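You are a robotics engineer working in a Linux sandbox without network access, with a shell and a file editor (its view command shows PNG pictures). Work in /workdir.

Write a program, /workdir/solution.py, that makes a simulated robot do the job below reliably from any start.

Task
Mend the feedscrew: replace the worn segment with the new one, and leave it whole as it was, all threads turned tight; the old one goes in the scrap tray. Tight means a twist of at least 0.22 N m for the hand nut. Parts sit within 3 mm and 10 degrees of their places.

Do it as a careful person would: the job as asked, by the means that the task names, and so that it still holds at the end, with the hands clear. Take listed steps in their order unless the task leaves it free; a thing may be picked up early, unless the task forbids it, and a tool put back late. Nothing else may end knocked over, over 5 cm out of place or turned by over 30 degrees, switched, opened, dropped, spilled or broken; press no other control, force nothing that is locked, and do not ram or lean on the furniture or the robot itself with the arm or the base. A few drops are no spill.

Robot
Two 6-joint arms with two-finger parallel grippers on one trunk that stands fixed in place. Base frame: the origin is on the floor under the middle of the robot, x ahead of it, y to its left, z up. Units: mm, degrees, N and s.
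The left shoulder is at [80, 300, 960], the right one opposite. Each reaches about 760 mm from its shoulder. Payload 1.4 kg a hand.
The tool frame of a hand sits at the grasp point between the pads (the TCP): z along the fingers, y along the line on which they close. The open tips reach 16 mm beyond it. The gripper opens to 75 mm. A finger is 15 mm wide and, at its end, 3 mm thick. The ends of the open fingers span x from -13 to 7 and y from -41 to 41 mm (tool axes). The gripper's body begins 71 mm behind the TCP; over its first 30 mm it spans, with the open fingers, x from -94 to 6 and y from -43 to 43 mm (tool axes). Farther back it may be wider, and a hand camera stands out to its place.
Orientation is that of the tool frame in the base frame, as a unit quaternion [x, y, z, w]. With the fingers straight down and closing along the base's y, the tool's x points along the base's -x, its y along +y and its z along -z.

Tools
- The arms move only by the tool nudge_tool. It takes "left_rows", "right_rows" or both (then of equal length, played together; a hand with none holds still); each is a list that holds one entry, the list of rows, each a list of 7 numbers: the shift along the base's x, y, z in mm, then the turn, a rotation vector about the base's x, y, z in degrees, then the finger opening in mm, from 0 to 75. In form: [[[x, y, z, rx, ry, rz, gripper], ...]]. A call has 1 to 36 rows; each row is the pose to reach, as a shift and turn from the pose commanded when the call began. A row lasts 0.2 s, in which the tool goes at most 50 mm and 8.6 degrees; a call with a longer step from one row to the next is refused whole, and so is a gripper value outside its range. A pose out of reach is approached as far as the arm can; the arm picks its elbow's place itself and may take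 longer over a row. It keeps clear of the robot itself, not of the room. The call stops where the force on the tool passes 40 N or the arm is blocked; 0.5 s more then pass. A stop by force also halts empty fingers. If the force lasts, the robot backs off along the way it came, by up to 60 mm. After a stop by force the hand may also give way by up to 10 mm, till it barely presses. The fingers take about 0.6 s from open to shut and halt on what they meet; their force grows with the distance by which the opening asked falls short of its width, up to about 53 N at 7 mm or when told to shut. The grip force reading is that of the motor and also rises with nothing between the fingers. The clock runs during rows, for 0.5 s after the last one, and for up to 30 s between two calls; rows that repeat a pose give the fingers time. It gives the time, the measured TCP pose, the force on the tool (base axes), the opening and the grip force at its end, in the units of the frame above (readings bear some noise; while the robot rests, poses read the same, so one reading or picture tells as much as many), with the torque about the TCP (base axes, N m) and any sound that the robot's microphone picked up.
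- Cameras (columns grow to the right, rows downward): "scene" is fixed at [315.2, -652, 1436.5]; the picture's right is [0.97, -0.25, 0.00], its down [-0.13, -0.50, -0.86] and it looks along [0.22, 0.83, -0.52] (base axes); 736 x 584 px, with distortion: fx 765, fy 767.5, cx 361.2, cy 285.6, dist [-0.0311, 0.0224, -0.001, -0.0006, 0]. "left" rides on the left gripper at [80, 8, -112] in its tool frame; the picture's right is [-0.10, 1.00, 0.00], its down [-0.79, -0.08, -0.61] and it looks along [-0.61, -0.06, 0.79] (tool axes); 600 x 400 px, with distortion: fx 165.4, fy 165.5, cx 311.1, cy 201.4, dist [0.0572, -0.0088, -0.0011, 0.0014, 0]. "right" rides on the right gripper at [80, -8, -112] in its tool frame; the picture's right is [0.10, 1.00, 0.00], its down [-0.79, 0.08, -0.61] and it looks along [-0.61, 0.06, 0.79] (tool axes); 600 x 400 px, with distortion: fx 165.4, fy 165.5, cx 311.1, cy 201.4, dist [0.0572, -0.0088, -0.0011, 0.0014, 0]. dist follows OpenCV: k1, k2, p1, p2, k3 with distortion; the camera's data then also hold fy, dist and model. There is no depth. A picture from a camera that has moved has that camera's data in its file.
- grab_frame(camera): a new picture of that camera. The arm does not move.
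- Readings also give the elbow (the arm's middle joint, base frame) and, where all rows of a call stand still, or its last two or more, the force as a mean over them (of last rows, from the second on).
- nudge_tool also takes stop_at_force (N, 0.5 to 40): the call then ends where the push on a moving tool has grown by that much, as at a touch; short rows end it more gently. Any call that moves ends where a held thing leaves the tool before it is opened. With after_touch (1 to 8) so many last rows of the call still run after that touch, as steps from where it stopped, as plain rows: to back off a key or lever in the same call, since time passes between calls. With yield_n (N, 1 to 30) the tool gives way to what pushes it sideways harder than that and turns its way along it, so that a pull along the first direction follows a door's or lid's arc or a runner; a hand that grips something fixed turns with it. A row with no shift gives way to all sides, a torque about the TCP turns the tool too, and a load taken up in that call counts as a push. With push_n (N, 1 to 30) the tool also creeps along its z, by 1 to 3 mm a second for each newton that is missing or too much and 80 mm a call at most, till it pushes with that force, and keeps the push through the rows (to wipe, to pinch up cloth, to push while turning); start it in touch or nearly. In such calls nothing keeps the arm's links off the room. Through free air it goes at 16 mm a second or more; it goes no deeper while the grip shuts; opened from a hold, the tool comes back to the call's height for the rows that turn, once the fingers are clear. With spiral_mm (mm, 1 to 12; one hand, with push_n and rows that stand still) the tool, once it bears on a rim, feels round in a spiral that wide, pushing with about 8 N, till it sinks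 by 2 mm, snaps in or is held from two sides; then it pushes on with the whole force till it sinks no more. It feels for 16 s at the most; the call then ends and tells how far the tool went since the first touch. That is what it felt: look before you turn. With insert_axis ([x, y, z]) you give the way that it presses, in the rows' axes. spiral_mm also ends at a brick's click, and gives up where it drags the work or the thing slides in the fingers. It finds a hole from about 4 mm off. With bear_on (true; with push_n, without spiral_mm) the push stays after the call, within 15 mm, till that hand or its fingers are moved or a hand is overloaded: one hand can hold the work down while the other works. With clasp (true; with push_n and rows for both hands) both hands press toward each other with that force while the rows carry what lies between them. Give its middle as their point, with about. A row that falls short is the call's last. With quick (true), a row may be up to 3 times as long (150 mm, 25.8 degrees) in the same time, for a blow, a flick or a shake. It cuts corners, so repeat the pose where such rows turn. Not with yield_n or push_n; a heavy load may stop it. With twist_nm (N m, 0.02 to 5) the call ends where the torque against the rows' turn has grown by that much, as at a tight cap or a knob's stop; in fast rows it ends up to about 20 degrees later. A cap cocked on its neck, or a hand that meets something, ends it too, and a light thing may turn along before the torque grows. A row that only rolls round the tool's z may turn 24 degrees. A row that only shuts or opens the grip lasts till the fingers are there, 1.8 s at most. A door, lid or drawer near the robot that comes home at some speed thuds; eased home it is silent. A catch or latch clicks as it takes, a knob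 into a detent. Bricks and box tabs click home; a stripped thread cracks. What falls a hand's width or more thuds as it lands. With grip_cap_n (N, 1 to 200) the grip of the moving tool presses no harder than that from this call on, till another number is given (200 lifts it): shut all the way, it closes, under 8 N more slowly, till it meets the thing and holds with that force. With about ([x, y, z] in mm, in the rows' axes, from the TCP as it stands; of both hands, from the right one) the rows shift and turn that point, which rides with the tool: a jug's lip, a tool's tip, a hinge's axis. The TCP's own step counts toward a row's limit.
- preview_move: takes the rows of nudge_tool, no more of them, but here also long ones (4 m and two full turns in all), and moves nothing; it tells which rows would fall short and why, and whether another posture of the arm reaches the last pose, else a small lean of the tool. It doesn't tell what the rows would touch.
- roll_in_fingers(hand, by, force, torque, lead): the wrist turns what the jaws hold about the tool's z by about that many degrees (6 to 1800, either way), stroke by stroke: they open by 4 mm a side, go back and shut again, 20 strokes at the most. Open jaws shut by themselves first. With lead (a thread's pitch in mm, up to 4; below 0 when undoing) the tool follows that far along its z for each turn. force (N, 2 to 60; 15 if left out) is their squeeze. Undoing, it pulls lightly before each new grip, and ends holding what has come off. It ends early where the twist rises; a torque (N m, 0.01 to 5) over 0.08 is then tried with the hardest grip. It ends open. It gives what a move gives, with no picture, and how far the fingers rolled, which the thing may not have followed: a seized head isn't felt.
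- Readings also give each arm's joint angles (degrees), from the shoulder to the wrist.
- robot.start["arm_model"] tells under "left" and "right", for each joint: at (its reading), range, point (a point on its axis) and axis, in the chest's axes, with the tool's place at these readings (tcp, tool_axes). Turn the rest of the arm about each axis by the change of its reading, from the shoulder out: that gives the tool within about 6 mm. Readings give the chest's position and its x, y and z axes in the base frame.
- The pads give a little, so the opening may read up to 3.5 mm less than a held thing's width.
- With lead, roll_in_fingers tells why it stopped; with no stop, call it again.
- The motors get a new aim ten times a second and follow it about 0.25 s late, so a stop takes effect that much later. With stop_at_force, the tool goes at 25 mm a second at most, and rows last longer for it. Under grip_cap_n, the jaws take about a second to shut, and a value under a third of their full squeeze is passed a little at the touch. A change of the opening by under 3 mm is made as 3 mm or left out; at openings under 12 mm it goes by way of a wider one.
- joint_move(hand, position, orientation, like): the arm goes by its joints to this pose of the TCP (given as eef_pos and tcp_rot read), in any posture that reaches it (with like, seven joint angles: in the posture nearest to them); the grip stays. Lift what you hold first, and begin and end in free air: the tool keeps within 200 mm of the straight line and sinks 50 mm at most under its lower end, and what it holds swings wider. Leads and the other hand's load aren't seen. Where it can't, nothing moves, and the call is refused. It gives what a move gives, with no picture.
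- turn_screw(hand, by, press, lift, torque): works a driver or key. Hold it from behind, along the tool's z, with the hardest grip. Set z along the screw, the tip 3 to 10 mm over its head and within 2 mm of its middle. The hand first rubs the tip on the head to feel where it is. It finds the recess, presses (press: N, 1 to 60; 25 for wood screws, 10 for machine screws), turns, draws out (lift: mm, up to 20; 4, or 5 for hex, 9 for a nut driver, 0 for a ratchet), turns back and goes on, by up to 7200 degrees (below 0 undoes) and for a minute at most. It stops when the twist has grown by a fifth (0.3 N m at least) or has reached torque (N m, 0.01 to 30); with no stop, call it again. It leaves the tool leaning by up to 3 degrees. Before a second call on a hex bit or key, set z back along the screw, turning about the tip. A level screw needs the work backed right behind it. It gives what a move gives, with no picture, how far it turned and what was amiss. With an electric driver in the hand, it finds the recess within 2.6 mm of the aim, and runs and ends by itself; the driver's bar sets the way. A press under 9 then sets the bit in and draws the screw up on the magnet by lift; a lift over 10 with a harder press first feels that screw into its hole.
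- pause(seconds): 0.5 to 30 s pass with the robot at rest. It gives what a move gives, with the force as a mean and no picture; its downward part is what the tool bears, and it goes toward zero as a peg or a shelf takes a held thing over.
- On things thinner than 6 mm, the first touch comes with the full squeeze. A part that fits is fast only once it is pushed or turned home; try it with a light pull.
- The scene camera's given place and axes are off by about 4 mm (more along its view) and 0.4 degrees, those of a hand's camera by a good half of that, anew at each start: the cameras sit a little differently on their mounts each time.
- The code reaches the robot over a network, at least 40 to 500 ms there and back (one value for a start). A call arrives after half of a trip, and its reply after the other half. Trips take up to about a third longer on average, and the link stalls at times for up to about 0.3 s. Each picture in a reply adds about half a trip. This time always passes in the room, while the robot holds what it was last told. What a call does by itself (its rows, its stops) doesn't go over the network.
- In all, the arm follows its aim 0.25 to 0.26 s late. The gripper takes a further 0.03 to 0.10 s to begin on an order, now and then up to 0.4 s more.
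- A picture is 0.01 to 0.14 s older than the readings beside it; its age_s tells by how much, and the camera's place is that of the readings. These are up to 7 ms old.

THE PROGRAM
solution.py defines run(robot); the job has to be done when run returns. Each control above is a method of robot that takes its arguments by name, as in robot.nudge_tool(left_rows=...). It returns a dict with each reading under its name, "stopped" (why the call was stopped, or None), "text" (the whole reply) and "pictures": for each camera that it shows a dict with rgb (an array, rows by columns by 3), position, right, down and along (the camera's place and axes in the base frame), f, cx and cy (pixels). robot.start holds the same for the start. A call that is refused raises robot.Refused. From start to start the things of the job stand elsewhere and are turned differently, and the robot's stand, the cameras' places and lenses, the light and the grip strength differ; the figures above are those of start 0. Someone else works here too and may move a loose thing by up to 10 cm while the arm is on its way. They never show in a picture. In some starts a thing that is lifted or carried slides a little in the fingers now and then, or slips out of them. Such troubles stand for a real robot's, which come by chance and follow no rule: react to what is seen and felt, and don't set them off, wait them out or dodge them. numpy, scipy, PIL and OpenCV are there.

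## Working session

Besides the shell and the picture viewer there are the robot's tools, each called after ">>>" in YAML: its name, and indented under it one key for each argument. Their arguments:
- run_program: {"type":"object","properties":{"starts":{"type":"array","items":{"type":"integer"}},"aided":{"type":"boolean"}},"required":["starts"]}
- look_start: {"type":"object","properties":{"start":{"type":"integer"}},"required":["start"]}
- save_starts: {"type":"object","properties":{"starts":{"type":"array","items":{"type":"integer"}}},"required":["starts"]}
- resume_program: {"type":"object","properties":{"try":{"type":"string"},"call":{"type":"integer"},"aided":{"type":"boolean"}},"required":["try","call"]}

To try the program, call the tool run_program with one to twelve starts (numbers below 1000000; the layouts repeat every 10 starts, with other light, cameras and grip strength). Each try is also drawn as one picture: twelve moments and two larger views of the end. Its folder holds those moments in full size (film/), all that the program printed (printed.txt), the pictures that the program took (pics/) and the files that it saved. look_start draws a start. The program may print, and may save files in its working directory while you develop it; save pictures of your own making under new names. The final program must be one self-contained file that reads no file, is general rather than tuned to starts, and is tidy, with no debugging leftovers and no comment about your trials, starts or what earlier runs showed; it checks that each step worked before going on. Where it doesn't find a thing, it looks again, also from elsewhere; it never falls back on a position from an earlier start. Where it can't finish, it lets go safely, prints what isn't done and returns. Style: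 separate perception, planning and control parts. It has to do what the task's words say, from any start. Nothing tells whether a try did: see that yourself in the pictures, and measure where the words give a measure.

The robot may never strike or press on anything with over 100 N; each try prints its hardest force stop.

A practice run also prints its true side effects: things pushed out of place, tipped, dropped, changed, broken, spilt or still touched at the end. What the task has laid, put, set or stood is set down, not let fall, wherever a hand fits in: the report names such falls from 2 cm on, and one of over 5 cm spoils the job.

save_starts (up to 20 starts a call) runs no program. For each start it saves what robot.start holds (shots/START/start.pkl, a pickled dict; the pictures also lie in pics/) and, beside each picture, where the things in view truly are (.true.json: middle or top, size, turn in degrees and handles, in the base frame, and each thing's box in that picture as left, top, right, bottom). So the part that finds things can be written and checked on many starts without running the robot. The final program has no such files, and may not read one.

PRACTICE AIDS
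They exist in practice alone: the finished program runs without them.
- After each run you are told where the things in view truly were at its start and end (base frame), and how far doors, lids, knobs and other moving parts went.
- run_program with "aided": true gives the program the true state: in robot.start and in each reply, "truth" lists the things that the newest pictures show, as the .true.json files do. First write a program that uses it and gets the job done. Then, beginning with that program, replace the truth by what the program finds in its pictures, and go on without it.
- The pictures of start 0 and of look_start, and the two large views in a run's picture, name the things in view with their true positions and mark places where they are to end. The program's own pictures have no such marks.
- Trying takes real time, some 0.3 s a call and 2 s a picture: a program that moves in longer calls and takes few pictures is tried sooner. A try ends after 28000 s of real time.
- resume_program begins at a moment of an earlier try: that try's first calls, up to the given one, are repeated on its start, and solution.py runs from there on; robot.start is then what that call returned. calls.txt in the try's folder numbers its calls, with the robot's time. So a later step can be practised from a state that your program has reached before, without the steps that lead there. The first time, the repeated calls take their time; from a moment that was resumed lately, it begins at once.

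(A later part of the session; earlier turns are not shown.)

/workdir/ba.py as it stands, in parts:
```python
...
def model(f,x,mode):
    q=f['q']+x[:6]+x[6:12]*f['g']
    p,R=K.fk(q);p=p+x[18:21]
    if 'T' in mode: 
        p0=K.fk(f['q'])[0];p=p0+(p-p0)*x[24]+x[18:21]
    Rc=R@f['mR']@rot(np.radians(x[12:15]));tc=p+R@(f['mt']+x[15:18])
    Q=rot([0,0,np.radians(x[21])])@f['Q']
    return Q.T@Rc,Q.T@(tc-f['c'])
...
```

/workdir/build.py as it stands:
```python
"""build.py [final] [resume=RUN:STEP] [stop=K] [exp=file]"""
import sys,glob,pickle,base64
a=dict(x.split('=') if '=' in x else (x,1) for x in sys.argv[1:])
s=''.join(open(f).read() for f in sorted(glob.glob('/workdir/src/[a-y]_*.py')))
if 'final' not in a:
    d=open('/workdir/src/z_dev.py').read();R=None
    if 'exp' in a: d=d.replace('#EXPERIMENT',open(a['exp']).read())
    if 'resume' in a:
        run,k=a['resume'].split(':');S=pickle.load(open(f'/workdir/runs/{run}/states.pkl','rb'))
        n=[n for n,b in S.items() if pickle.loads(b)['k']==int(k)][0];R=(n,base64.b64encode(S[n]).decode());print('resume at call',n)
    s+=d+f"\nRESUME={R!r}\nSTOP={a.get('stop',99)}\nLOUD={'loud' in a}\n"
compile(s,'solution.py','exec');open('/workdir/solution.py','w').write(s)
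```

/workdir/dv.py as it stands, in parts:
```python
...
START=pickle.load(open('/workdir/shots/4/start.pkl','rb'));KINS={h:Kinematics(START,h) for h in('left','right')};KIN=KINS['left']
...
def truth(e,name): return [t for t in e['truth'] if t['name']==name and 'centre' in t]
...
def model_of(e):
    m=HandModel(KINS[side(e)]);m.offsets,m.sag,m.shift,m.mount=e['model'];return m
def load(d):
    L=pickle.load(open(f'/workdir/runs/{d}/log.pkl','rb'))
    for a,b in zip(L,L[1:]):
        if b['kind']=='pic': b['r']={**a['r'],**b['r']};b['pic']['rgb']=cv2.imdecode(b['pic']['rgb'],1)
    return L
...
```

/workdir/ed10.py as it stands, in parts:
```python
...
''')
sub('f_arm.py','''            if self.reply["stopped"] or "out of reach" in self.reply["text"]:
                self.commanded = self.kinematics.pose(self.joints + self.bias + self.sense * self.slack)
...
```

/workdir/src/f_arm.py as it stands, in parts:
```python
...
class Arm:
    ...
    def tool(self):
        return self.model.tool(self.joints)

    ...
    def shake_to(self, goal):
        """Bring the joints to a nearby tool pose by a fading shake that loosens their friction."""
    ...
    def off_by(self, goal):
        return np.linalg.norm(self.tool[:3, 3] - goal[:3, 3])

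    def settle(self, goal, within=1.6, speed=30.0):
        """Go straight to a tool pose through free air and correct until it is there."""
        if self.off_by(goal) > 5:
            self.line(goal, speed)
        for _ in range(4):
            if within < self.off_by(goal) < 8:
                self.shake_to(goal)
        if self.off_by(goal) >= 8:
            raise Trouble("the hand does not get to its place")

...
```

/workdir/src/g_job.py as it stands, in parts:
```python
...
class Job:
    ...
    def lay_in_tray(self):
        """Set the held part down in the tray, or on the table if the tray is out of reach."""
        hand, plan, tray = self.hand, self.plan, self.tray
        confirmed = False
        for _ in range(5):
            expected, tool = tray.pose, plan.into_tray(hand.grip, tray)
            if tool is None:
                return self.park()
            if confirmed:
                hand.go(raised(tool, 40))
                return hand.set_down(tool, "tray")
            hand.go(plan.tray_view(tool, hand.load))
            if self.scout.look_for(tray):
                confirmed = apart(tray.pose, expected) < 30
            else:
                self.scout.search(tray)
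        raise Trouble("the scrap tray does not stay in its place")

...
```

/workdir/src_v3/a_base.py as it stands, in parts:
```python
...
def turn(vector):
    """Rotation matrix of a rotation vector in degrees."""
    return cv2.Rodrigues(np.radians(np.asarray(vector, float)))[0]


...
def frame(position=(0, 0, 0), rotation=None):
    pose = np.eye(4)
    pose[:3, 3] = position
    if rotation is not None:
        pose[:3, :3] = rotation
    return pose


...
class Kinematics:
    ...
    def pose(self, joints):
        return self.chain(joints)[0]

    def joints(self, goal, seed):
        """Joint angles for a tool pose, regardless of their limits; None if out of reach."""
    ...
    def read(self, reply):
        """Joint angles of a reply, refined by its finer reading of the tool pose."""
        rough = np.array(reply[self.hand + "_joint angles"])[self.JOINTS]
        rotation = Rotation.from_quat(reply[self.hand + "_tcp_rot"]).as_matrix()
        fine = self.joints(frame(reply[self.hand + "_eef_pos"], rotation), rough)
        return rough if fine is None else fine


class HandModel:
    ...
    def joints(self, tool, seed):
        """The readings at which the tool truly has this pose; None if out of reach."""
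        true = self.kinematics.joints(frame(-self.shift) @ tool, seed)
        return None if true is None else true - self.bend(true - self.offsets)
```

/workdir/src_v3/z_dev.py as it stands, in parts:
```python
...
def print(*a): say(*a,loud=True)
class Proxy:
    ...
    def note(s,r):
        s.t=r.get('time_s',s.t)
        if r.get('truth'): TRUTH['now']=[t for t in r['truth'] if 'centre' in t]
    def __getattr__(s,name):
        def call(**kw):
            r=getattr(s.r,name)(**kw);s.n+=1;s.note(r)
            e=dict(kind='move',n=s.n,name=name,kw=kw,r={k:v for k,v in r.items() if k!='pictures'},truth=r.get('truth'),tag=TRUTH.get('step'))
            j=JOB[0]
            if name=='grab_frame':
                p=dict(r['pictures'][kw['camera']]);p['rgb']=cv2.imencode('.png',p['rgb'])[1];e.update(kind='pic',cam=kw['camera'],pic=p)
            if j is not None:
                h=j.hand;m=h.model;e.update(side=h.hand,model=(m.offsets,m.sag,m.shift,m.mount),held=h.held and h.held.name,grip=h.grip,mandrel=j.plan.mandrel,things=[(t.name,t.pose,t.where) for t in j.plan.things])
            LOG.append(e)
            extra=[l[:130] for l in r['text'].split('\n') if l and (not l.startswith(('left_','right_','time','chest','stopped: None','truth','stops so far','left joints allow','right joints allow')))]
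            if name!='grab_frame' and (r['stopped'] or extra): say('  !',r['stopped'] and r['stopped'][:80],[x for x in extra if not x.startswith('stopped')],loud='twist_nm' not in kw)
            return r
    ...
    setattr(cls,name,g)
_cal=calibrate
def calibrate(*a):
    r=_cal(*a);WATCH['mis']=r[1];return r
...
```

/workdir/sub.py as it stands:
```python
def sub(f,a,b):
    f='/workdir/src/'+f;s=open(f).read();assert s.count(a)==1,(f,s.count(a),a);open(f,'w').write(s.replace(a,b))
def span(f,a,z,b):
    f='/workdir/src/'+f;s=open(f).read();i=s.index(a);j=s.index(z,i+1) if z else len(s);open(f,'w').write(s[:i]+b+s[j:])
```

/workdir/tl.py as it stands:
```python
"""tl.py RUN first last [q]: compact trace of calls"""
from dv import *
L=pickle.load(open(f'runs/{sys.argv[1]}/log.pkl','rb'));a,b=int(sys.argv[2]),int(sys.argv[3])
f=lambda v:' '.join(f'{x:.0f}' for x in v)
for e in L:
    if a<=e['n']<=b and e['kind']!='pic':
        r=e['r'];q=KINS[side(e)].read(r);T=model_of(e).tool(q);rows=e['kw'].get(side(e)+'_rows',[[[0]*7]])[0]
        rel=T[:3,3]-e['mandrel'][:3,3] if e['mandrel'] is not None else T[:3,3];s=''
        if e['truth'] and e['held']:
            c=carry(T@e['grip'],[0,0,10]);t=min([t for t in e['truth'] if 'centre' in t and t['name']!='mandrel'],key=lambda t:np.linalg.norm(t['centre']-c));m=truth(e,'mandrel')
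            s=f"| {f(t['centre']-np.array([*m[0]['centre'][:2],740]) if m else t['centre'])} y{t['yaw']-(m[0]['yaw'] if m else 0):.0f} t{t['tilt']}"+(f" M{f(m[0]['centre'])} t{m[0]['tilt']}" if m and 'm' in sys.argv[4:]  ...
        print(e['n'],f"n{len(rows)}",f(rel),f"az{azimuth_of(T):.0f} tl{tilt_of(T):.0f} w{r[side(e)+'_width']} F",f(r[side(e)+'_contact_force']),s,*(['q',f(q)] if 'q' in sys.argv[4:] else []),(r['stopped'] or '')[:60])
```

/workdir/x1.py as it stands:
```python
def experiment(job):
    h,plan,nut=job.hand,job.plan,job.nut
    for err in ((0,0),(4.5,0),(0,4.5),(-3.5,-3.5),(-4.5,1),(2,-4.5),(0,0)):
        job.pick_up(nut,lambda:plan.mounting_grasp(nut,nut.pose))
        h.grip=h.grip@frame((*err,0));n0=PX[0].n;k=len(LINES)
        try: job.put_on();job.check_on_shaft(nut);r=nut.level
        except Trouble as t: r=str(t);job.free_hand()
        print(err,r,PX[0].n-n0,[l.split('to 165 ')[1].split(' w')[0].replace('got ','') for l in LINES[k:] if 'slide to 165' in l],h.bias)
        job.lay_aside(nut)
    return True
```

```bash
cd /workdir && cat > t30.py <<'EOF'
"""true command (rows added up since a stop or the start) less the measured joints"""
from dv import *
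def commands(L,first=None):
    C=first;out=[];qp=None
    for e in L:
        if e['kind']=='pic' or e['name']!='nudge_tool' or 'left_rows' not in e['kw']: continue
        r=e['r'];q=KIN.read(r)
        if C is None: C=KIN.pose(KIN.read(START))
        rows=np.array(e['kw']['left_rows'][0]);row=rows[-1];P=[frame(C[:3,3]+w[:3],turn(w[3:6])@C[:3,:3]) for w in rows];C=P[-1]
        if r['stopped']: C=KIN.pose(q)
        out.append((e['n'],len(rows),q,KIN.joints(C,q)-q,None if qp is None else q-qp,e['held'],np.array(r['left_contact_force'])));qp=q
    return out
if __name__=='__main__':
    L=[e for e in pickle.load(open('runs/034_start103/log.pkl','rb')) if 207<=e['n']<=346]+pickle.load(open('runs/036_start103/log.pkl','rb'))
    O=commands(L)
    for a,b in((208,280),(280,346),(346,420),(420,520),(520,670)):
        X=[o for o in O if a<=o[0]<b and o[4] is not None];s=f'{a}-{b} '
        for j in (1,2,3,4):
            up=[o[3][j] for o in X if o[4][j]>3];dn=[o[3][j] for o in X if o[4][j]<-3]
            s+=f'| j{j} {np.mean(up):.2f}+-{np.std(up):.2f} {np.mean(dn):.2f}+-{np.std(dn):.2f} ' if up and dn else '| - '
        print(s)
    for o in O:
        if 396<=o[0]<=414: print(o[0],o[1],'lead',o[3],'moved',o[4])
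    S=pickle.load(open('runs/034_start103/states.pkl','rb'))
    for n,b in S.items(): h=pickle.loads(b)['hands'][0]['hand'];print(n,h['slack'].round(2).tolist(),h['bias'].round(2).tolist())
EOF
python t30.py
```

```text
208-280 | j1 0.68+-0.19 -0.86+-0.48 | j2 0.48+-0.42 -0.60+-0.25 | j3 0.24+-0.42 -0.76+-0.49 | j4 0.65+-0.09 -0.23+-0.32 
280-346 | j1 0.82+-0.22 -0.99+-0.24 | j2 0.52+-0.20 -0.64+-0.31 | j3 0.26+-0.33 -0.49+-0.33 | j4 0.53+-0.19 -0.75+-0.25 
346-420 | j1 0.81+-0.18 -0.97+-0.26 | j2 0.44+-0.20 -0.77+-0.30 | j3 0.31+-0.26 -0.69+-0.30 | - 
420-520 | j1 0.89+-0.11 -0.93+-0.20 | j2 0.12+-0.17 -0.96+-0.29 | j3 0.47+-0.31 -0.26+-0.41 | - 
520-670 | j1 2.43+-1.53 1.02+-1.62 | j2 -2.87+-3.06 -5.80+-3.33 | j3 6.01+-4.15 4.53+-4.31 | - 
396 2 lead [ 0.1 -0.1 -0.1  0.1  0.1  0.2] moved [ 0.1 -0.   0.  -0.   0.1 -0.1]
397 6 lead [ 0.2 -1.3 -0.4  0.   0.2  0.1] moved [ -0.1 -10.7  -4.1  14.9  -0.    0. ]
398 8 lead [ 0.2 -1.1 -0.8  0.5  0.2  0.2] moved [ 19.8 -16.   -6.9  22.5   1.6   1.5]
400 5 lead [-0.1  0.9 -1.2  0.8 -0.5 -0.5] moved [-0.5  5.1 -9.7  4.  -1.  -0.7]
401 5 lead [-0.1  1.2 -1.4  1.  -0.5 -0.4] moved [ -0.1  11.8 -14.9   2.8  -0.1  -0.3]
402 5 lead [-0.   0.8  0.3 -0.7 -0.1 -0.2] moved [-0.   1.   1.4 -0.7 -0.4 -0.1]
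403 4 lead [ 0.3 -1.1  0.4 -0.4  0.7 -0.1] moved [ 0.3 -1.5  1.5 -0.1  0.7 -0.1]
404 4 lead [ 0.1  0.6 -1.   0.4 -0.2 -0.1] moved [-0.1 -0.  -1.8  1.2 -0.7 -0.1]
405 6 lead [ 0.1 -1.   0.4  0.2 -0.4 -0.2] moved [  0.2 -16.   17.    0.4   0.1   0.1]
406 8 lead [-0.3  0.5  0.7 -1.2 -0.3  0.1] moved [-19.3  15.8  14.3 -30.2  -0.6  -1.2]
408 5 lead [-0.1  0.7  0.5 -0.9  0.6  0.6] moved [ -0.2   9.8   3.3 -13.7   0.6   0.4]
409 4 lead [ 0.   1.1  0.4 -0.5 -0.6  0.3] moved [ 0.2  0.9  0.4 -2.  -0.4  0.3]
410 2 lead [ 0.1  1.1  0.5 -0.7 -0.1  0.3] moved [-0.1  0.  -0.2  0.2 -0.4 -0.1]
411 6 lead [ 0.2 -1.3 -0.4  0.4 -0.3  0.3] moved [ -0.1 -10.5  -4.6  14.6  -0.3   0.1]
412 2 lead [ 0.3 -1.2 -0.5  0.6 -0.3  0.1] moved [-0.  -0.2  0.2 -0.2 -0.   0.2]
413 3 lead [ 0.6 -1.   0.7  0.1  1.   0. ] moved [ 0.3 -1.3  1.9  0.7  1.  -0.5]
21 [0.24, 0.8, 0.6, 0.62, 0.44, 0.31] [0.01, -0.04, -0.12, 0.08, -0.01, -0.06]
111 [0.24, 0.82, 0.65, 0.6, 0.44, 0.34] [0.01, -0.05, -0.37, 0.12, -0.01, -0.1]
125 [0.23, 0.83, 0.55, 0.63, 0.44, 0.34] [0.03, -0.13, -0.26, -0.04, -0.01, -0.1]
140 [0.25, 0.9, 0.56, 0.63, 0.44, 0.34] [0.04, -0.15, -0.18, -0.1, -0.01, -0.1]
156 [0.2, 0.86, 0.49, 0.69, 0.45, 0.4] [-0.05, -0.16, -0.16, -0.2, -0.05, -0.09]
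177 [0.18, 0.81, 0.5, 0.67, 0.48, 0.42] [-0.01, 0.03, -0.29, -0.22, 0.01, -0.06]
199 [0.22, 0.88, 0.6, 0.67, 0.54, 0.42] [-0.04, -0.04, -0.48, -0.03, -0.08, -0.17]
263 [0.25, 0.83, 0.8, 0.55, 0.57, 0.45] [-0.08, -0.41, -1.15, -0.05, -0.4, 0.19]
294 [0.17, 0.84, 0.91, 0.49, 0.62, 0.43] [-0.08, -0.39, -1.28, 0.0, -0.47, 0.15]
323 [0.19, 0.73, 0.98, 0.58, 0.67, 0.43] [-0.01, -0.29, -1.32, 0.04, -0.49, 0.22]
346 [0.16, 0.86, 0.9, 0.58, 0.72, 0.42] [0.06, -0.16, -1.51, -0.05, -0.41, 0.21]
```

```bash
cd /workdir && python - <<'EOF'
from sub import *
sub('z_dev.py',"e.update(side=h.hand,","e.update(arm=(h.bias.copy(),h.slack.copy(),h.sense.copy(),h.commanded,WATCH.get('goal')),side=h.hand,")
sub('z_dev.py',"_cal=calibrate\n","""def before(cls,name,note):
    f=getattr(cls,name)
    def g(self,*a,**k):
        note(self,*a,**k);return f(self,*a,**k)
    setattr(cls,name,g)
before(Arm,'follow',lambda h,path,free=True,push=0,**k:WATCH.update(goal=('free' if free else 'push' if push else 'touch',path[-1])))
before(Arm,'shake_to',lambda h,g:WATCH.update(goal=('shake',h.model.joints(g,h.joints))))
before(Arm,'fingers',lambda h,*a:WATCH.update(goal=('grip',h.joints)))
_cal=calibrate
""")
EOF
sed -i 's/for err in ((0,0),(4.5,0),(0,4.5),(-3.5,-3.5),(-4.5,1),(2,-4.5),(0,0))/for err in ((0,0),(4.5,0),(0,0),(-4.5,1))/' x1.py; python build.py resume=034_start103:11 exp=x1.py
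```

```text
resume at call 346
```

>>> resume_program:
  try: "034_start103"
  call: 346
  aided: true

```text
start 103: the program ran to its end; ended at 1193 s after 165 calls; force stops 0; side effects: none; picture: runs/037_start103/film.png
truly, at the start (base frame, mm): mandrel middle [482.0, 56.0, 826.0], turned -77.0 degrees; segment middle [482.0, 56.0, 782.0], turned -77.0 degrees; segment middle [330.0, 147.0, 754.0], turned -33.0 degrees; segment middle [482.0, 56.0, 839.0], turned -77.0 degrees; segment middle [482.0, 56.0, 867.0], turned -77.0 degrees; end collar middle [482.0, 56.0, 889.0], turned -77.0 degrees; hand nut middle [482.0, 56.0, 909.0], turned -77.0 degrees; worn segment middle [482.0, 56.0, 810.0], turned -77.0 degrees; scrap tray top [538.0, -131.0, 744.0], turned -61.0 degrees; scrap tray middle [538.0, -131.0, 754.0], turned -61.0 degrees; green plug middle [607.0, 385.0, 747.0], turned -180.0 degrees; yellow plug middle [649.0, 377.0, 747.0], turned 0.0 degrees; lab bottle middle [620.0, -400.0, 938.0], turned -90.0 degrees; lab beaker middle [450.0, -510.0, 917.0], turned -90.0 degrees; cap middle [620.0, -400.0, 999.0], turned -90.0 degrees; top left counter drawer middle [522.0, -570.0, 744.0], slid to 0.0 (shut 0.0, open 445.0)
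truly, at the end (base frame, mm): mandrel middle [482.0, 56.0, 826.0], turned -77.0 degrees; segment middle [482.0, 55.0, 782.0], turned -77.0 degrees; segment middle [482.0, 55.0, 810.0], turned -81.0 degrees; segment middle [482.0, 56.0, 839.0], turned -74.0 degrees; segment middle [482.0, 56.0, 867.0], turned -75.0 degrees; end collar middle [482.0, 55.0, 889.0], turned -76.0 degrees; hand nut middle [471.0, 211.0, 752.0], turned 169.0 degrees; worn segment middle [541.0, -134.0, 758.0], turned -60.0 degrees; scrap tray top [538.0, -131.0, 744.0], turned -61.0 degrees; green plug middle [607.0, 385.0, 747.0], turned -180.0 degrees; yellow plug middle [649.0, 377.0, 747.0], turned 0.0 degrees; lab beaker middle [450.0, -510.0, 917.0], turned -90.0 degrees; cap middle [620.0, -400.0, 999.0], turned -90.0 degrees; leaflet middle [764.0, 29.0, 873.0], turned -90.0 degrees; lab bottle middle [620.0, -400.0, 938.0], turned -90.0 degrees; scrap tray middle [538.0, -131.0, 754.0], turned -61.0 degrees
truly, parts that move: top left counter drawer slides from 0 (shut) to 445 (open) mm: 0 at the start, 0 to 0 on the way, 0 at the end
375@895 (0, 0) the hand does not get to its place 19 [] [ 0.3 -0.5 -1.1 -0.   0.2  0.2]
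399@944 (4.5, 0) 165.2 15 ['True 163.2'] [ 0.1  0.  -1.9  0.1  0.1 -0. ]
438@1016 (0, 0) the hand does not get to its place 15 [] [ 0.4 -0.5 -1.2  0.1  0.3  0.2]
511@1193 (-4.5, 1) the hand nut does not go down the shaft 67 ['False 171.5', 'False 171.3', 'False 171.4', 'False 171.6', 'False 171.4', 'False 171.4', 'False 171.5'] [
```

```bash
cd /workdir && cat > t31.py <<'EOF'
from dv import *
L=pickle.load(open(f'runs/{sys.argv[1]}/log.pkl','rb'));a,b=int(sys.argv[2]),int(sys.argv[3]);J=[1,2,3]
f=lambda v:' '.join(f'{x:4.1f}' for x in v);qp=None
for e in L:
    if e['kind']=='pic': continue
    q=KIN.read(e['r'])
    if a<=e['n']<=b and qp is not None:
        bias,slack,sense,C,(how,g)=e['arm'];m=model_of(e)
        print(e['n'],f'{how:5}','want',f((g-qp)[J]),'| over',f((q-g)[J]),'| sense',f(sense[J]),'| bias',f(bias[J]),'| slack',f(slack[J]),'| mm',f(m.tool(q)[:3,3]-m.tool(g)[:3,3]),'z',round(m.tool(q)[2,3]-740))
    qp=q
EOF
python t31.py 037_start103 347 372; python t31.py 037_start103 418 432
```

```text
349 free  want  6.9  2.9 -9.6 | over  0.7 -0.4 -0.3 | sense  1.0  1.0 -1.0 | bias -0.2 -1.5  0.0 | slack  0.8  0.9  0.5 | mm  2.5 -0.3 -1.8 z 40
350 free  want  3.4  1.2 -4.5 | over  0.6 -0.3 -0.5 | sense  1.0  1.0 -1.0 | bias -0.3 -1.4  0.1 | slack  0.8  0.9  0.5 | mm  2.0 -0.9 -1.9 z 18
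351 shake want -0.6  0.3  0.5 | over  0.7 -0.9 -0.1 | sense  0.0  0.0  0.0 | bias -0.4 -1.4  0.1 | slack  0.7  1.0  0.5 | mm  4.5 -1.1 -0.5 z 20
352 shake want -0.7  0.9  0.1 | over  0.5 -0.5 -0.1 | sense  0.0  0.0  0.0 | bias -0.7 -1.1  0.2 | slack  0.7  1.0  0.5 | mm  1.9 -0.8 -1.2 z 19
353 shake want -0.5  0.5  0.1 | over  0.5 -0.5  0.1 | sense  0.0  0.0  0.0 | bias -0.9 -0.9  0.2 | slack  0.7  1.0  0.5 | mm  1.5 -0.3 -1.3 z 19
354 shake want -0.5  0.5 -0.1 | over  0.3 -0.1 -0.2 | sense  0.0  0.0  0.0 | bias -1.1 -0.7  0.2 | slack  0.7  1.0  0.5 | mm  0.8 -0.1 -1.0 z 19
355 grip  want -0.0  0.0  0.0 | over  0.0 -0.1  0.1 | sense  0.0  0.0  0.0 | bias -1.2 -0.7  0.3 | slack  0.7  1.0  0.5 | mm  0.1 -0.3  0.1 z 19
356 free  want -11.1 -3.5 14.6 | over -0.2 -0.1  0.4 | sense -1.0 -1.0  1.0 | bias -1.2 -0.7  0.3 | slack  0.7  1.0  0.5 | mm -0.1  1.0  1.5 z 86
357 free  want -14.4 -9.1 23.4 | over -1.4  0.2  1.0 | sense -1.0 -1.0  1.0 | bias -1.1 -0.7  0.2 | slack  0.7  1.0  0.4 | mm -3.7  2.6  5.6 z 196
359 free  want  6.2 -9.0  2.8 | over -0.9  0.4  0.1 | sense  1.0 -1.0  1.0 | bias -0.9 -0.7  0.0 | slack  0.5  1.0  0.3 | mm -2.5  0.0  3.6 z 208
360 free  want 12.7 -15.1  2.7 | over -1.2  0.9 -0.5 | sense  1.0 -1.0  1.0 | bias -0.8 -0.8  0.0 | slack  0.6  1.0  0.3 | mm -2.5 -0.4  4.4 z 206
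361 free  want  1.4  0.2 -0.8 | over -0.5  1.3  0.2 | sense  1.0  1.0 -1.0 | bias -0.6 -0.9  0.1 | slack  0.7  1.1  0.3 | mm -5.9  3.8 -4.7 z 191
362 touch want -1.2  0.3 -0.1 | over -0.1  1.3 -0.0 | sense -1.0  1.0 -1.0 | bias -0.5 -0.9  0.1 | slack  0.8  1.1  0.3 | mm -6.0  1.2 -6.9 z 192
363 push  want  1.9 -2.5 -0.7 | over -1.0  0.9 -1.2 | sense -1.0  1.0 -1.0 | bias -0.5 -0.9  0.1 | slack  0.8  1.1  0.3 | mm -0.2 -1.3  4.3 z 198
364 push  want  0.8 -1.9  2.4 | over -1.4  1.3 -1.3 | sense -1.0  1.0 -1.0 | bias -0.5 -0.9  0.1 | slack  0.8  1.1  0.3 | mm -1.4 -0.5  4.9 z 204
365 touch want -0.4 -0.0  1.8 | over -0.1  1.3 -0.0 | sense -1.0  1.0  1.0 | bias -0.5 -0.9  0.1 | slack  0.8  1.1  0.3 | mm -5.0  2.8 -6.6 z 197
366 push  want  1.9 -2.5 -0.6 | over -0.9  1.2 -1.4 | sense -1.0  1.0 -1.0 | bias -0.5 -0.9  0.1 | slack  0.8  1.1  0.3 | mm -0.8 -1.1  2.2 z 201
367 push  want  0.8 -1.9  2.2 | over -1.3  0.9 -1.3 | sense -1.0  1.0 -1.0 | bias -0.5 -0.9  0.1 | slack  0.8  1.1  0.3 | mm  0.2 -1.7  6.4 z 209
368 free  want -15.5 15.6  0.1 | over -0.7  1.6  0.8 | sense -1.0  1.0  1.0 | bias -0.5 -0.9  0.1 | slack  0.8  1.1  0.3 | mm -8.4  5.3 -6.3 z 217
369 free  want 14.9 15.2 -29.9 | over  0.1  0.4  0.3 | sense  1.0  1.0 -1.0 | bias -0.4 -1.1  0.1 | slack  0.7  1.0  0.3 | mm -4.1  0.5 -3.0 z 83
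371 free  want 10.0  3.0 -13.7 | over  0.2 -0.1  0.5 | sense  1.0  1.0 -1.0 | bias -0.4 -1.2  0.0 | slack  0.7  0.9  0.4 | mm -1.8  0.4 -1.7 z 25
372 touch want  1.3  0.3 -2.1 | over  0.2 -0.2  0.2 | sense  1.0  1.0 -1.0 | bias -0.5 -1.2 -0.0 | slack  0.7  0.9  0.4 | mm -0.4 -0.6 -1.0 z 18
418 free  want  3.4  1.3 -4.6 | over  0.5 -0.1 -0.6 | sense  1.0  1.0 -1.0 | bias -0.5 -1.3  0.2 | slack  0.7  1.0  0.7 | mm  1.4 -1.4 -1.5 z 20
419 shake want -0.5  0.1  0.6 | over  0.4 -0.6 -0.3 | sense  0.0  0.0  0.0 | bias -0.5 -1.3  0.3 | slack  0.7  1.0  0.7 | mm  4.4  0.7  0.2 z 22
420 shake want -0.4  0.6  0.3 | over  0.5 -0.5  0.1 | sense  0.0  0.0  0.0 | bias -0.7 -1.1  0.4 | slack  0.7  1.0  0.7 | mm  2.2  0.8 -0.9 z 20
421 shake want -0.5  0.5 -0.1 | over  0.2 -0.1  0.0 | sense  0.0  0.0  0.0 | bias -0.9 -0.9  0.3 | slack  0.7  1.0  0.7 | mm  0.1  0.9 -1.1 z 20
422 grip  want -0.0  0.0  0.0 | over -0.0 -0.1  0.0 | sense  0.0  0.0  0.0 | bias -1.0 -0.8  0.3 | slack  0.7  1.0  0.7 | mm  0.2 -0.4  0.2 z 20
423 free  want -10.9 -3.6 14.4 | over  0.2 -0.4  0.6 | sense -1.0 -1.0  1.0 | bias -1.0 -0.8  0.3 | slack  0.7  1.0  0.7 | mm  0.2  0.9 -0.2 z 85
424 free  want -15.3 -8.1 23.0 | over -0.8  0.2  0.7 | sense -1.0 -1.0  1.0 | bias -1.0 -0.8  0.2 | slack  0.7  1.0  0.6 | mm -2.3  2.3  3.0 z 194
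426 free  want  5.6 -8.6  2.8 | over -0.9  0.4  0.5 | sense  1.0 -1.0  1.0 | bias -0.9 -0.8  0.1 | slack  0.6  1.0  0.5 | mm -3.4  0.9  3.4 z 207
427 free  want 12.8 -15.1  2.4 | over -0.8  0.4  0.2 | sense  1.0 -1.0  1.0 | bias -0.7 -0.8  0.0 | slack  0.7  1.1  0.5 | mm -2.5  0.3  3.3 z 205
428 free  want  1.0  0.7 -1.5 | over -0.7  1.8 -0.3 | sense  1.0  1.0 -1.0 | bias -0.6 -0.9  0.0 | slack  0.8  1.1  0.5 | mm -7.1  1.6 -4.8 z 191
429 touch want -1.0 -0.2  0.4 | over -0.2  0.2  0.4 | sense -1.0 -1.0  1.0 | bias -0.5 -0.9  0.1 | slack  0.9  1.1  0.4 | mm -1.9  1.3 -0.4 z 199
430 touch want -0.0 -1.1  0.7 | over -0.4  0.3  0.1 | sense -1.0 -1.0  1.0 | bias -0.5 -0.9  0.1 | slack  0.9  1.1  0.4 | mm -2.0 -0.5  1.4 z 206
431 free  want -15.5 15.3  0.3 | over -0.8  1.6  0.2 | sense -1.0  1.0  1.0 | bias -0.5 -0.9  0.1 | slack  0.9  1.1  0.4 | mm -6.8  4.9 -5.3 z 215
432 free  want 15.7 14.3 -30.8 | over  0.1  0.5  0.2 | sense  1.0  1.0 -1.0 | bias -0.4 -1.2  0.1 | slack  0.8  0.9  0.4 | mm -4.3 -0.5 -3.3 z 82
```

```bash
cd /workdir && python - <<'EOF'
from sub import *
sub('f_arm.py','''        for _ in range(4):
            if within < self.off_by(goal) < 8:
                self.shake_to(goal)
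        if self.off_by(goal) >= 8:''','''        for _ in range(5):
            if within < self.off_by(goal) < 11:
                self.shake_to(goal)
        if self.off_by(goal) > 6:''')
EOF
python build.py resume=034_start103:7
```

```text
resume at call 199
```

>>> resume_program:
  try: "034_start103"
  call: 199
  aided: true

```text
start 103: the program ran to its end; ended at 1187 s after 259 calls; force stops 0; side effects: none; picture: runs/038_start103/film.png
truly, at the start (base frame, mm): mandrel middle [482.0, 56.0, 826.0], turned -77.0 degrees; segment middle [482.0, 56.0, 782.0], turned -77.0 degrees; segment middle [330.0, 147.0, 754.0], turned -33.0 degrees; segment middle [482.0, 56.0, 839.0], turned -77.0 degrees; segment middle [482.0, 56.0, 867.0], turned -77.0 degrees; end collar middle [482.0, 56.0, 889.0], turned -77.0 degrees; hand nut middle [482.0, 56.0, 909.0], turned -77.0 degrees; worn segment middle [482.0, 56.0, 810.0], turned -77.0 degrees; scrap tray top [538.0, -131.0, 744.0], turned -61.0 degrees; scrap tray middle [538.0, -131.0, 754.0], turned -61.0 degrees; green plug middle [607.0, 385.0, 747.0], turned -180.0 degrees; yellow plug middle [649.0, 377.0, 747.0], turned 0.0 degrees; lab bottle middle [620.0, -400.0, 938.0], turned -90.0 degrees; lab beaker middle [450.0, -510.0, 917.0], turned -90.0 degrees; cap middle [620.0, -400.0, 999.0], turned -90.0 degrees; top left counter drawer middle [522.0, -570.0, 744.0], slid to 0.0 (shut 0.0, open 445.0)
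truly, at the end (base frame, mm): mandrel middle [482.0, 56.0, 826.0], turned -77.0 degrees; segment middle [482.0, 56.0, 782.0], turned -77.0 degrees; segment middle [482.0, 55.0, 810.0], turned -81.0 degrees; segment middle [482.0, 56.0, 839.0], turned -82.0 degrees; segment middle [482.0, 56.0, 867.0], turned -77.0 degrees; end collar middle [482.0, 56.0, 889.0], turned -77.0 degrees; hand nut middle [482.0, 56.0, 909.0], turned 124.0 degrees; worn segment middle [545.0, -144.0, 758.0], turned -60.0 degrees; scrap tray top [542.0, -142.0, 744.0], turned -61.0 degrees; lab beaker middle [450.0, -510.0, 917.0], turned -90.0 degrees; cap middle [620.0, -400.0, 999.0], turned -90.0 degrees; lab bottle middle [620.0, -400.0, 938.0], turned -90.0 degrees; scrap tray middle [542.0, -142.0, 754.0], turned -61.0 degrees; green plug middle [607.0, 385.0, 747.0], turned -180.0 degrees; yellow plug middle [649.0, 377.0, 747.0], turned 0.0 degrees; top left counter drawer middle [522.0, -570.0, 744.0], slid to 0.0 (shut 0.0, open 445.0)
truly, parts that move: top left counter drawer slides from 0 (shut) to 445 (open) mm: 0 at the start, 0 to 0 on the way, 0 at the end
209@526   ! stopped in row 6 (left hand): the held thing left the tool; the commanded pose i []
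209@526 Trouble: the new segment slipped out of the fingers.
256@626  shut segment 3 False w 74.9 az -0 u 16.0
449@1168  pull up True (3.1, 0.6) 157.3
458@1187 DONE
```

```bash
cd /workdir && cut -c1-130 runs/038_start103/trace.txt | head -34; python t20.py 038; python - <<'EOF'
import sys;sys.path.insert(0,'/workdir')
from dv import *
L=pickle.load(open('runs/038_start103/log.pkl','rb'));last=None
for e in L:
    t=truth(e,'scrap tray') if e['truth'] else []
    if t and t[0]['centre']!=last: last=t[0]['centre'];print(e['n'],last)
EOF
python t31.py 038_start103 250 262
```

```text
199@502 == 7 put on the new segment
203@511  look new segment True [327.5 147.7] err [-2.5  0.7  0.9] yaw 4 tilt 0
208@524  shut new segment True w 52.8 az 0 u 14.1
209@526   ! stopped in row 6 (left hand): the held thing left the tool; the commanded pose i []
209@526 Trouble: the new segment slipped out of the fingers.
212@530  mandrel err [-2.6  1.8 -1.4] yaw 0 tilt 0
214@533  mandrel err [-2.5  1.5 -0.9] yaw -0 tilt 0
216@537  mandrel err [-2.3  1.1  0.2] yaw 0 tilt 0
216@537  on shaft new segment None
218@541  look new segment True [351.4 179.1] err [-0.6  1.1  0. ] yaw 1 tilt 0
220@544  look new segment True [349.8 179.9] err [-2.2  1.9  0.2] yaw 4 tilt 0
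223@550  shut new segment True w 52.6 az 10 u 15.3
226@555  mandrel err [-2.5  1.6 -1.1] yaw 0 tilt 0
242@598  slide to 56 True got 55.6 w 52.6
243@599  let go stack [473.8  64.7 817.2]
244@601  put on [('man', 826, -77), ('seg', 782, -77), ('seg', 810, -82)]
246@603  mandrel err [-3.3 -0.4 -0.4] yaw -0 tilt 0
246@603  on shaft new segment -1.5
246@603 == 8 put on the segment 3
248@607  look segment 3 True [381.5 268.4] err [-2.5  2.4  0.3] yaw 3 tilt 0
256@626  shut segment 3 False w 74.9 az -0 u 16.0
259@629  look segment 3 True [332.9 221.2] err [-3.1  0.2 -0. ] yaw 1 tilt 0
261@632  look segment 3 True [333.1 220.9] err [-2.9 -0.1  0.4] yaw 5 tilt 0
265@642  shut segment 3 True w 52.6 az 0 u 14.9
268@647  mandrel err [-3.1 -0.  -0.6] yaw -0 tilt 0
287@698  slide to 85 True got 84.2 w 52.6
288@699  let go stack [477.   61.4 846. ]
289@701  put on [('man', 826, -77), ('seg', 782, -77), ('seg', 810, -81), ('seg', 839, -82)]
291@704  mandrel err [-3.4  0.   0.2] yaw -0 tilt 0
291@704  on shaft segment 3 0.0
291@704 == 9 put on the segment 4
293@708  look segment 4 True [479.7 322.8] err [-4.3  2.8 -0.5] yaw 2 tilt 0
296@714  shut segment 4 True w 52.8 az 0 u 16.1
299@720  mandrel err [-3.3 -0.4  0.4] yaw -0 tilt 0
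038 103 new s( 0.2,-0.3) e( 1.9, 0.1) t( 1.1, 1.0) n11|seg s( 0.2,-0.7) e( 2.6,-2.4) t( 1.0,-0.3) n13|seg s(-0.9,-0.9) e( 2.3,-1.9) t( 1.9,-0.4) n9 |end s(-0.4, 1.1) e( 0.6,-1.5) t( 0.6, 0.2) n6 |han s(-1.0, 1.0) e( 0.5,-2.2) t( 0.1,-0.3) n3 
200 [542.0, -142.0, 754.0]
250 free  want  5.9  1.4 -6.8 | over -0.3  0.3 -1.0 | sense  1.0  1.0 -1.0 | bias -0.2 -0.3  0.1 | slack  0.7  0.6  0.5 | mm  2.5 -0.7  2.0 z 25
251 shake want  0.3 -0.3  1.0 | over -0.2 -0.3 -0.0 | sense  0.0  0.0  0.0 | bias -0.1 -0.4  0.2 | slack  0.7  0.6  0.4 | mm  2.8 -0.2  1.9 z 25
252 shake want  0.2  0.3  0.0 | over -0.0 -0.1 -0.4 | sense  0.0  0.0  0.0 | bias -0.0 -0.2  0.2 | slack  0.7  0.6  0.4 | mm  2.0 -1.0  1.1 z 24
253 shake want  0.0  0.1  0.4 | over -0.0 -0.1 -0.3 | sense  0.0  0.0  0.0 | bias -0.0 -0.2  0.4 | slack  0.7  0.6  0.4 | mm  1.7 -0.1  0.8 z 24
254 shake want  0.0  0.1  0.3 | over  0.1  0.2 -0.7 | sense  0.0  0.0  0.0 | bias -0.0 -0.2  0.5 | slack  0.7  0.6  0.4 | mm  1.3  0.1  0.3 z 24
255 grip  want -0.0  0.0  0.0 | over  0.0 -0.0 -0.0 | sense  0.0  0.0  0.0 | bias -0.0 -0.2  0.8 | slack  0.7  0.6  0.4 | mm  0.1 -0.1 -0.0 z 24
256 grip  want -0.0  0.0  0.0 | over  0.0 -0.0 -0.0 | sense  0.0  0.0  0.0 | bias -0.0 -0.2  0.8 | slack  0.7  0.6  0.4 | mm  0.1 -0.3 -0.0 z 24
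257 free  want -16.5 -5.1 21.4 | over  0.0 -0.0  0.4 | sense -1.0 -1.0  1.0 | bias -0.0 -0.2  0.8 | slack  0.7  0.6  0.4 | mm -1.6  0.0 -0.9 z 88
258 free  want -0.0 -0.2  0.2 | over -0.1  0.1  0.3 | sense -1.0 -1.0  1.0 | bias -0.0 -0.2  0.7 | slack  0.7  0.6  0.4 | mm -1.2  0.2 -0.3 z 88
260 free  want -9.2  8.0  0.9 | over -0.3  0.3  0.5 | sense -1.0  1.0  1.0 | bias -0.0 -0.2  0.7 | slack  0.7  0.6  0.4 | mm -3.0  1.4 -1.0 z 87
262 free  want 12.4  4.2 -17.0 | over  0.2 -0.2  0.7 | sense  1.0  1.0 -1.0 | bias  0.0 -0.3  0.7 | slack  0.7  0.5  0.4 | mm -2.4 -1.0 -1.3 z 44
```

```bash
cd /workdir && python tl.py 038_start103 272 288 && python build.py
```

```text
272 n9 -4 5 194 az-67 tl34 w52.6 F 0 0 -0 | -4 -3 186 y-5 t1 
273 n9 -2 4 195 az-67 tl34 w52.6 F 6 -3 1 | -2 -4 187 y-5 t1 
274 n9 -2 4 196 az-67 tl34 w52.6 F 3 -2 0 | -2 -4 188 y-5 t1 
275 n11 -5 5 186 az-67 tl33 w52.6 F 4 -2 1 | -4 -1 177 y-5 t0 
276 n11 -5 5 177 az-67 tl33 w52.6 F 7 -2 -0 | -4 -1 169 y-5 t0 
277 n11 -2 6 173 az-67 tl34 w52.6 F 5 -1 2 | 0 -1 164 y-5 t1 
278 n11 -2 6 167 az-67 tl34 w52.6 F 2 -1 0 | 0 0 159 y-5 t1 
279 n6 -2 5 152 az-67 tl34 w52.6 F 0 1 2 | 0 -1 145 y-5 t1 
280 n6 -2 5 146 az-67 tl35 w52.6 F 0 1 7 | 0 -1 140 y-5 t2 
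281 n6 -2 5 144 az-67 tl35 w52.6 F 0 1 8 | 0 -1 138 y-5 t2 
282 n11 -2 5 134 az-68 tl34 w52.6 F 7 -2 -0 | 0 0 125 y-5 t1 
283 n5 -2 5 122 az-67 tl34 w52.6 F -0 1 4 | 0 -1 115 y-5 t1 
284 n11 -2 5 117 az-67 tl34 w52.6 F 4 -1 -1 | 0 0 108 y-5 t0 
285 n11 -2 5 110 az-67 tl34 w52.6 F 4 -1 -1 | 0 0 102 y-5 t1 
286 n11 -2 5 107 az-67 tl34 w52.6 F 4 -2 2 | 0 -1 99 y-5 t1 
287 n11 -2 5 107 az-68 tl35 w52.6 F 5 -2 1 | 0 0 99 y-5 t0 
288 n2 -2 5 107 az-67 tl35 w74.4 F 5 -2 1 | 0 0 99 y-5 t0 
```

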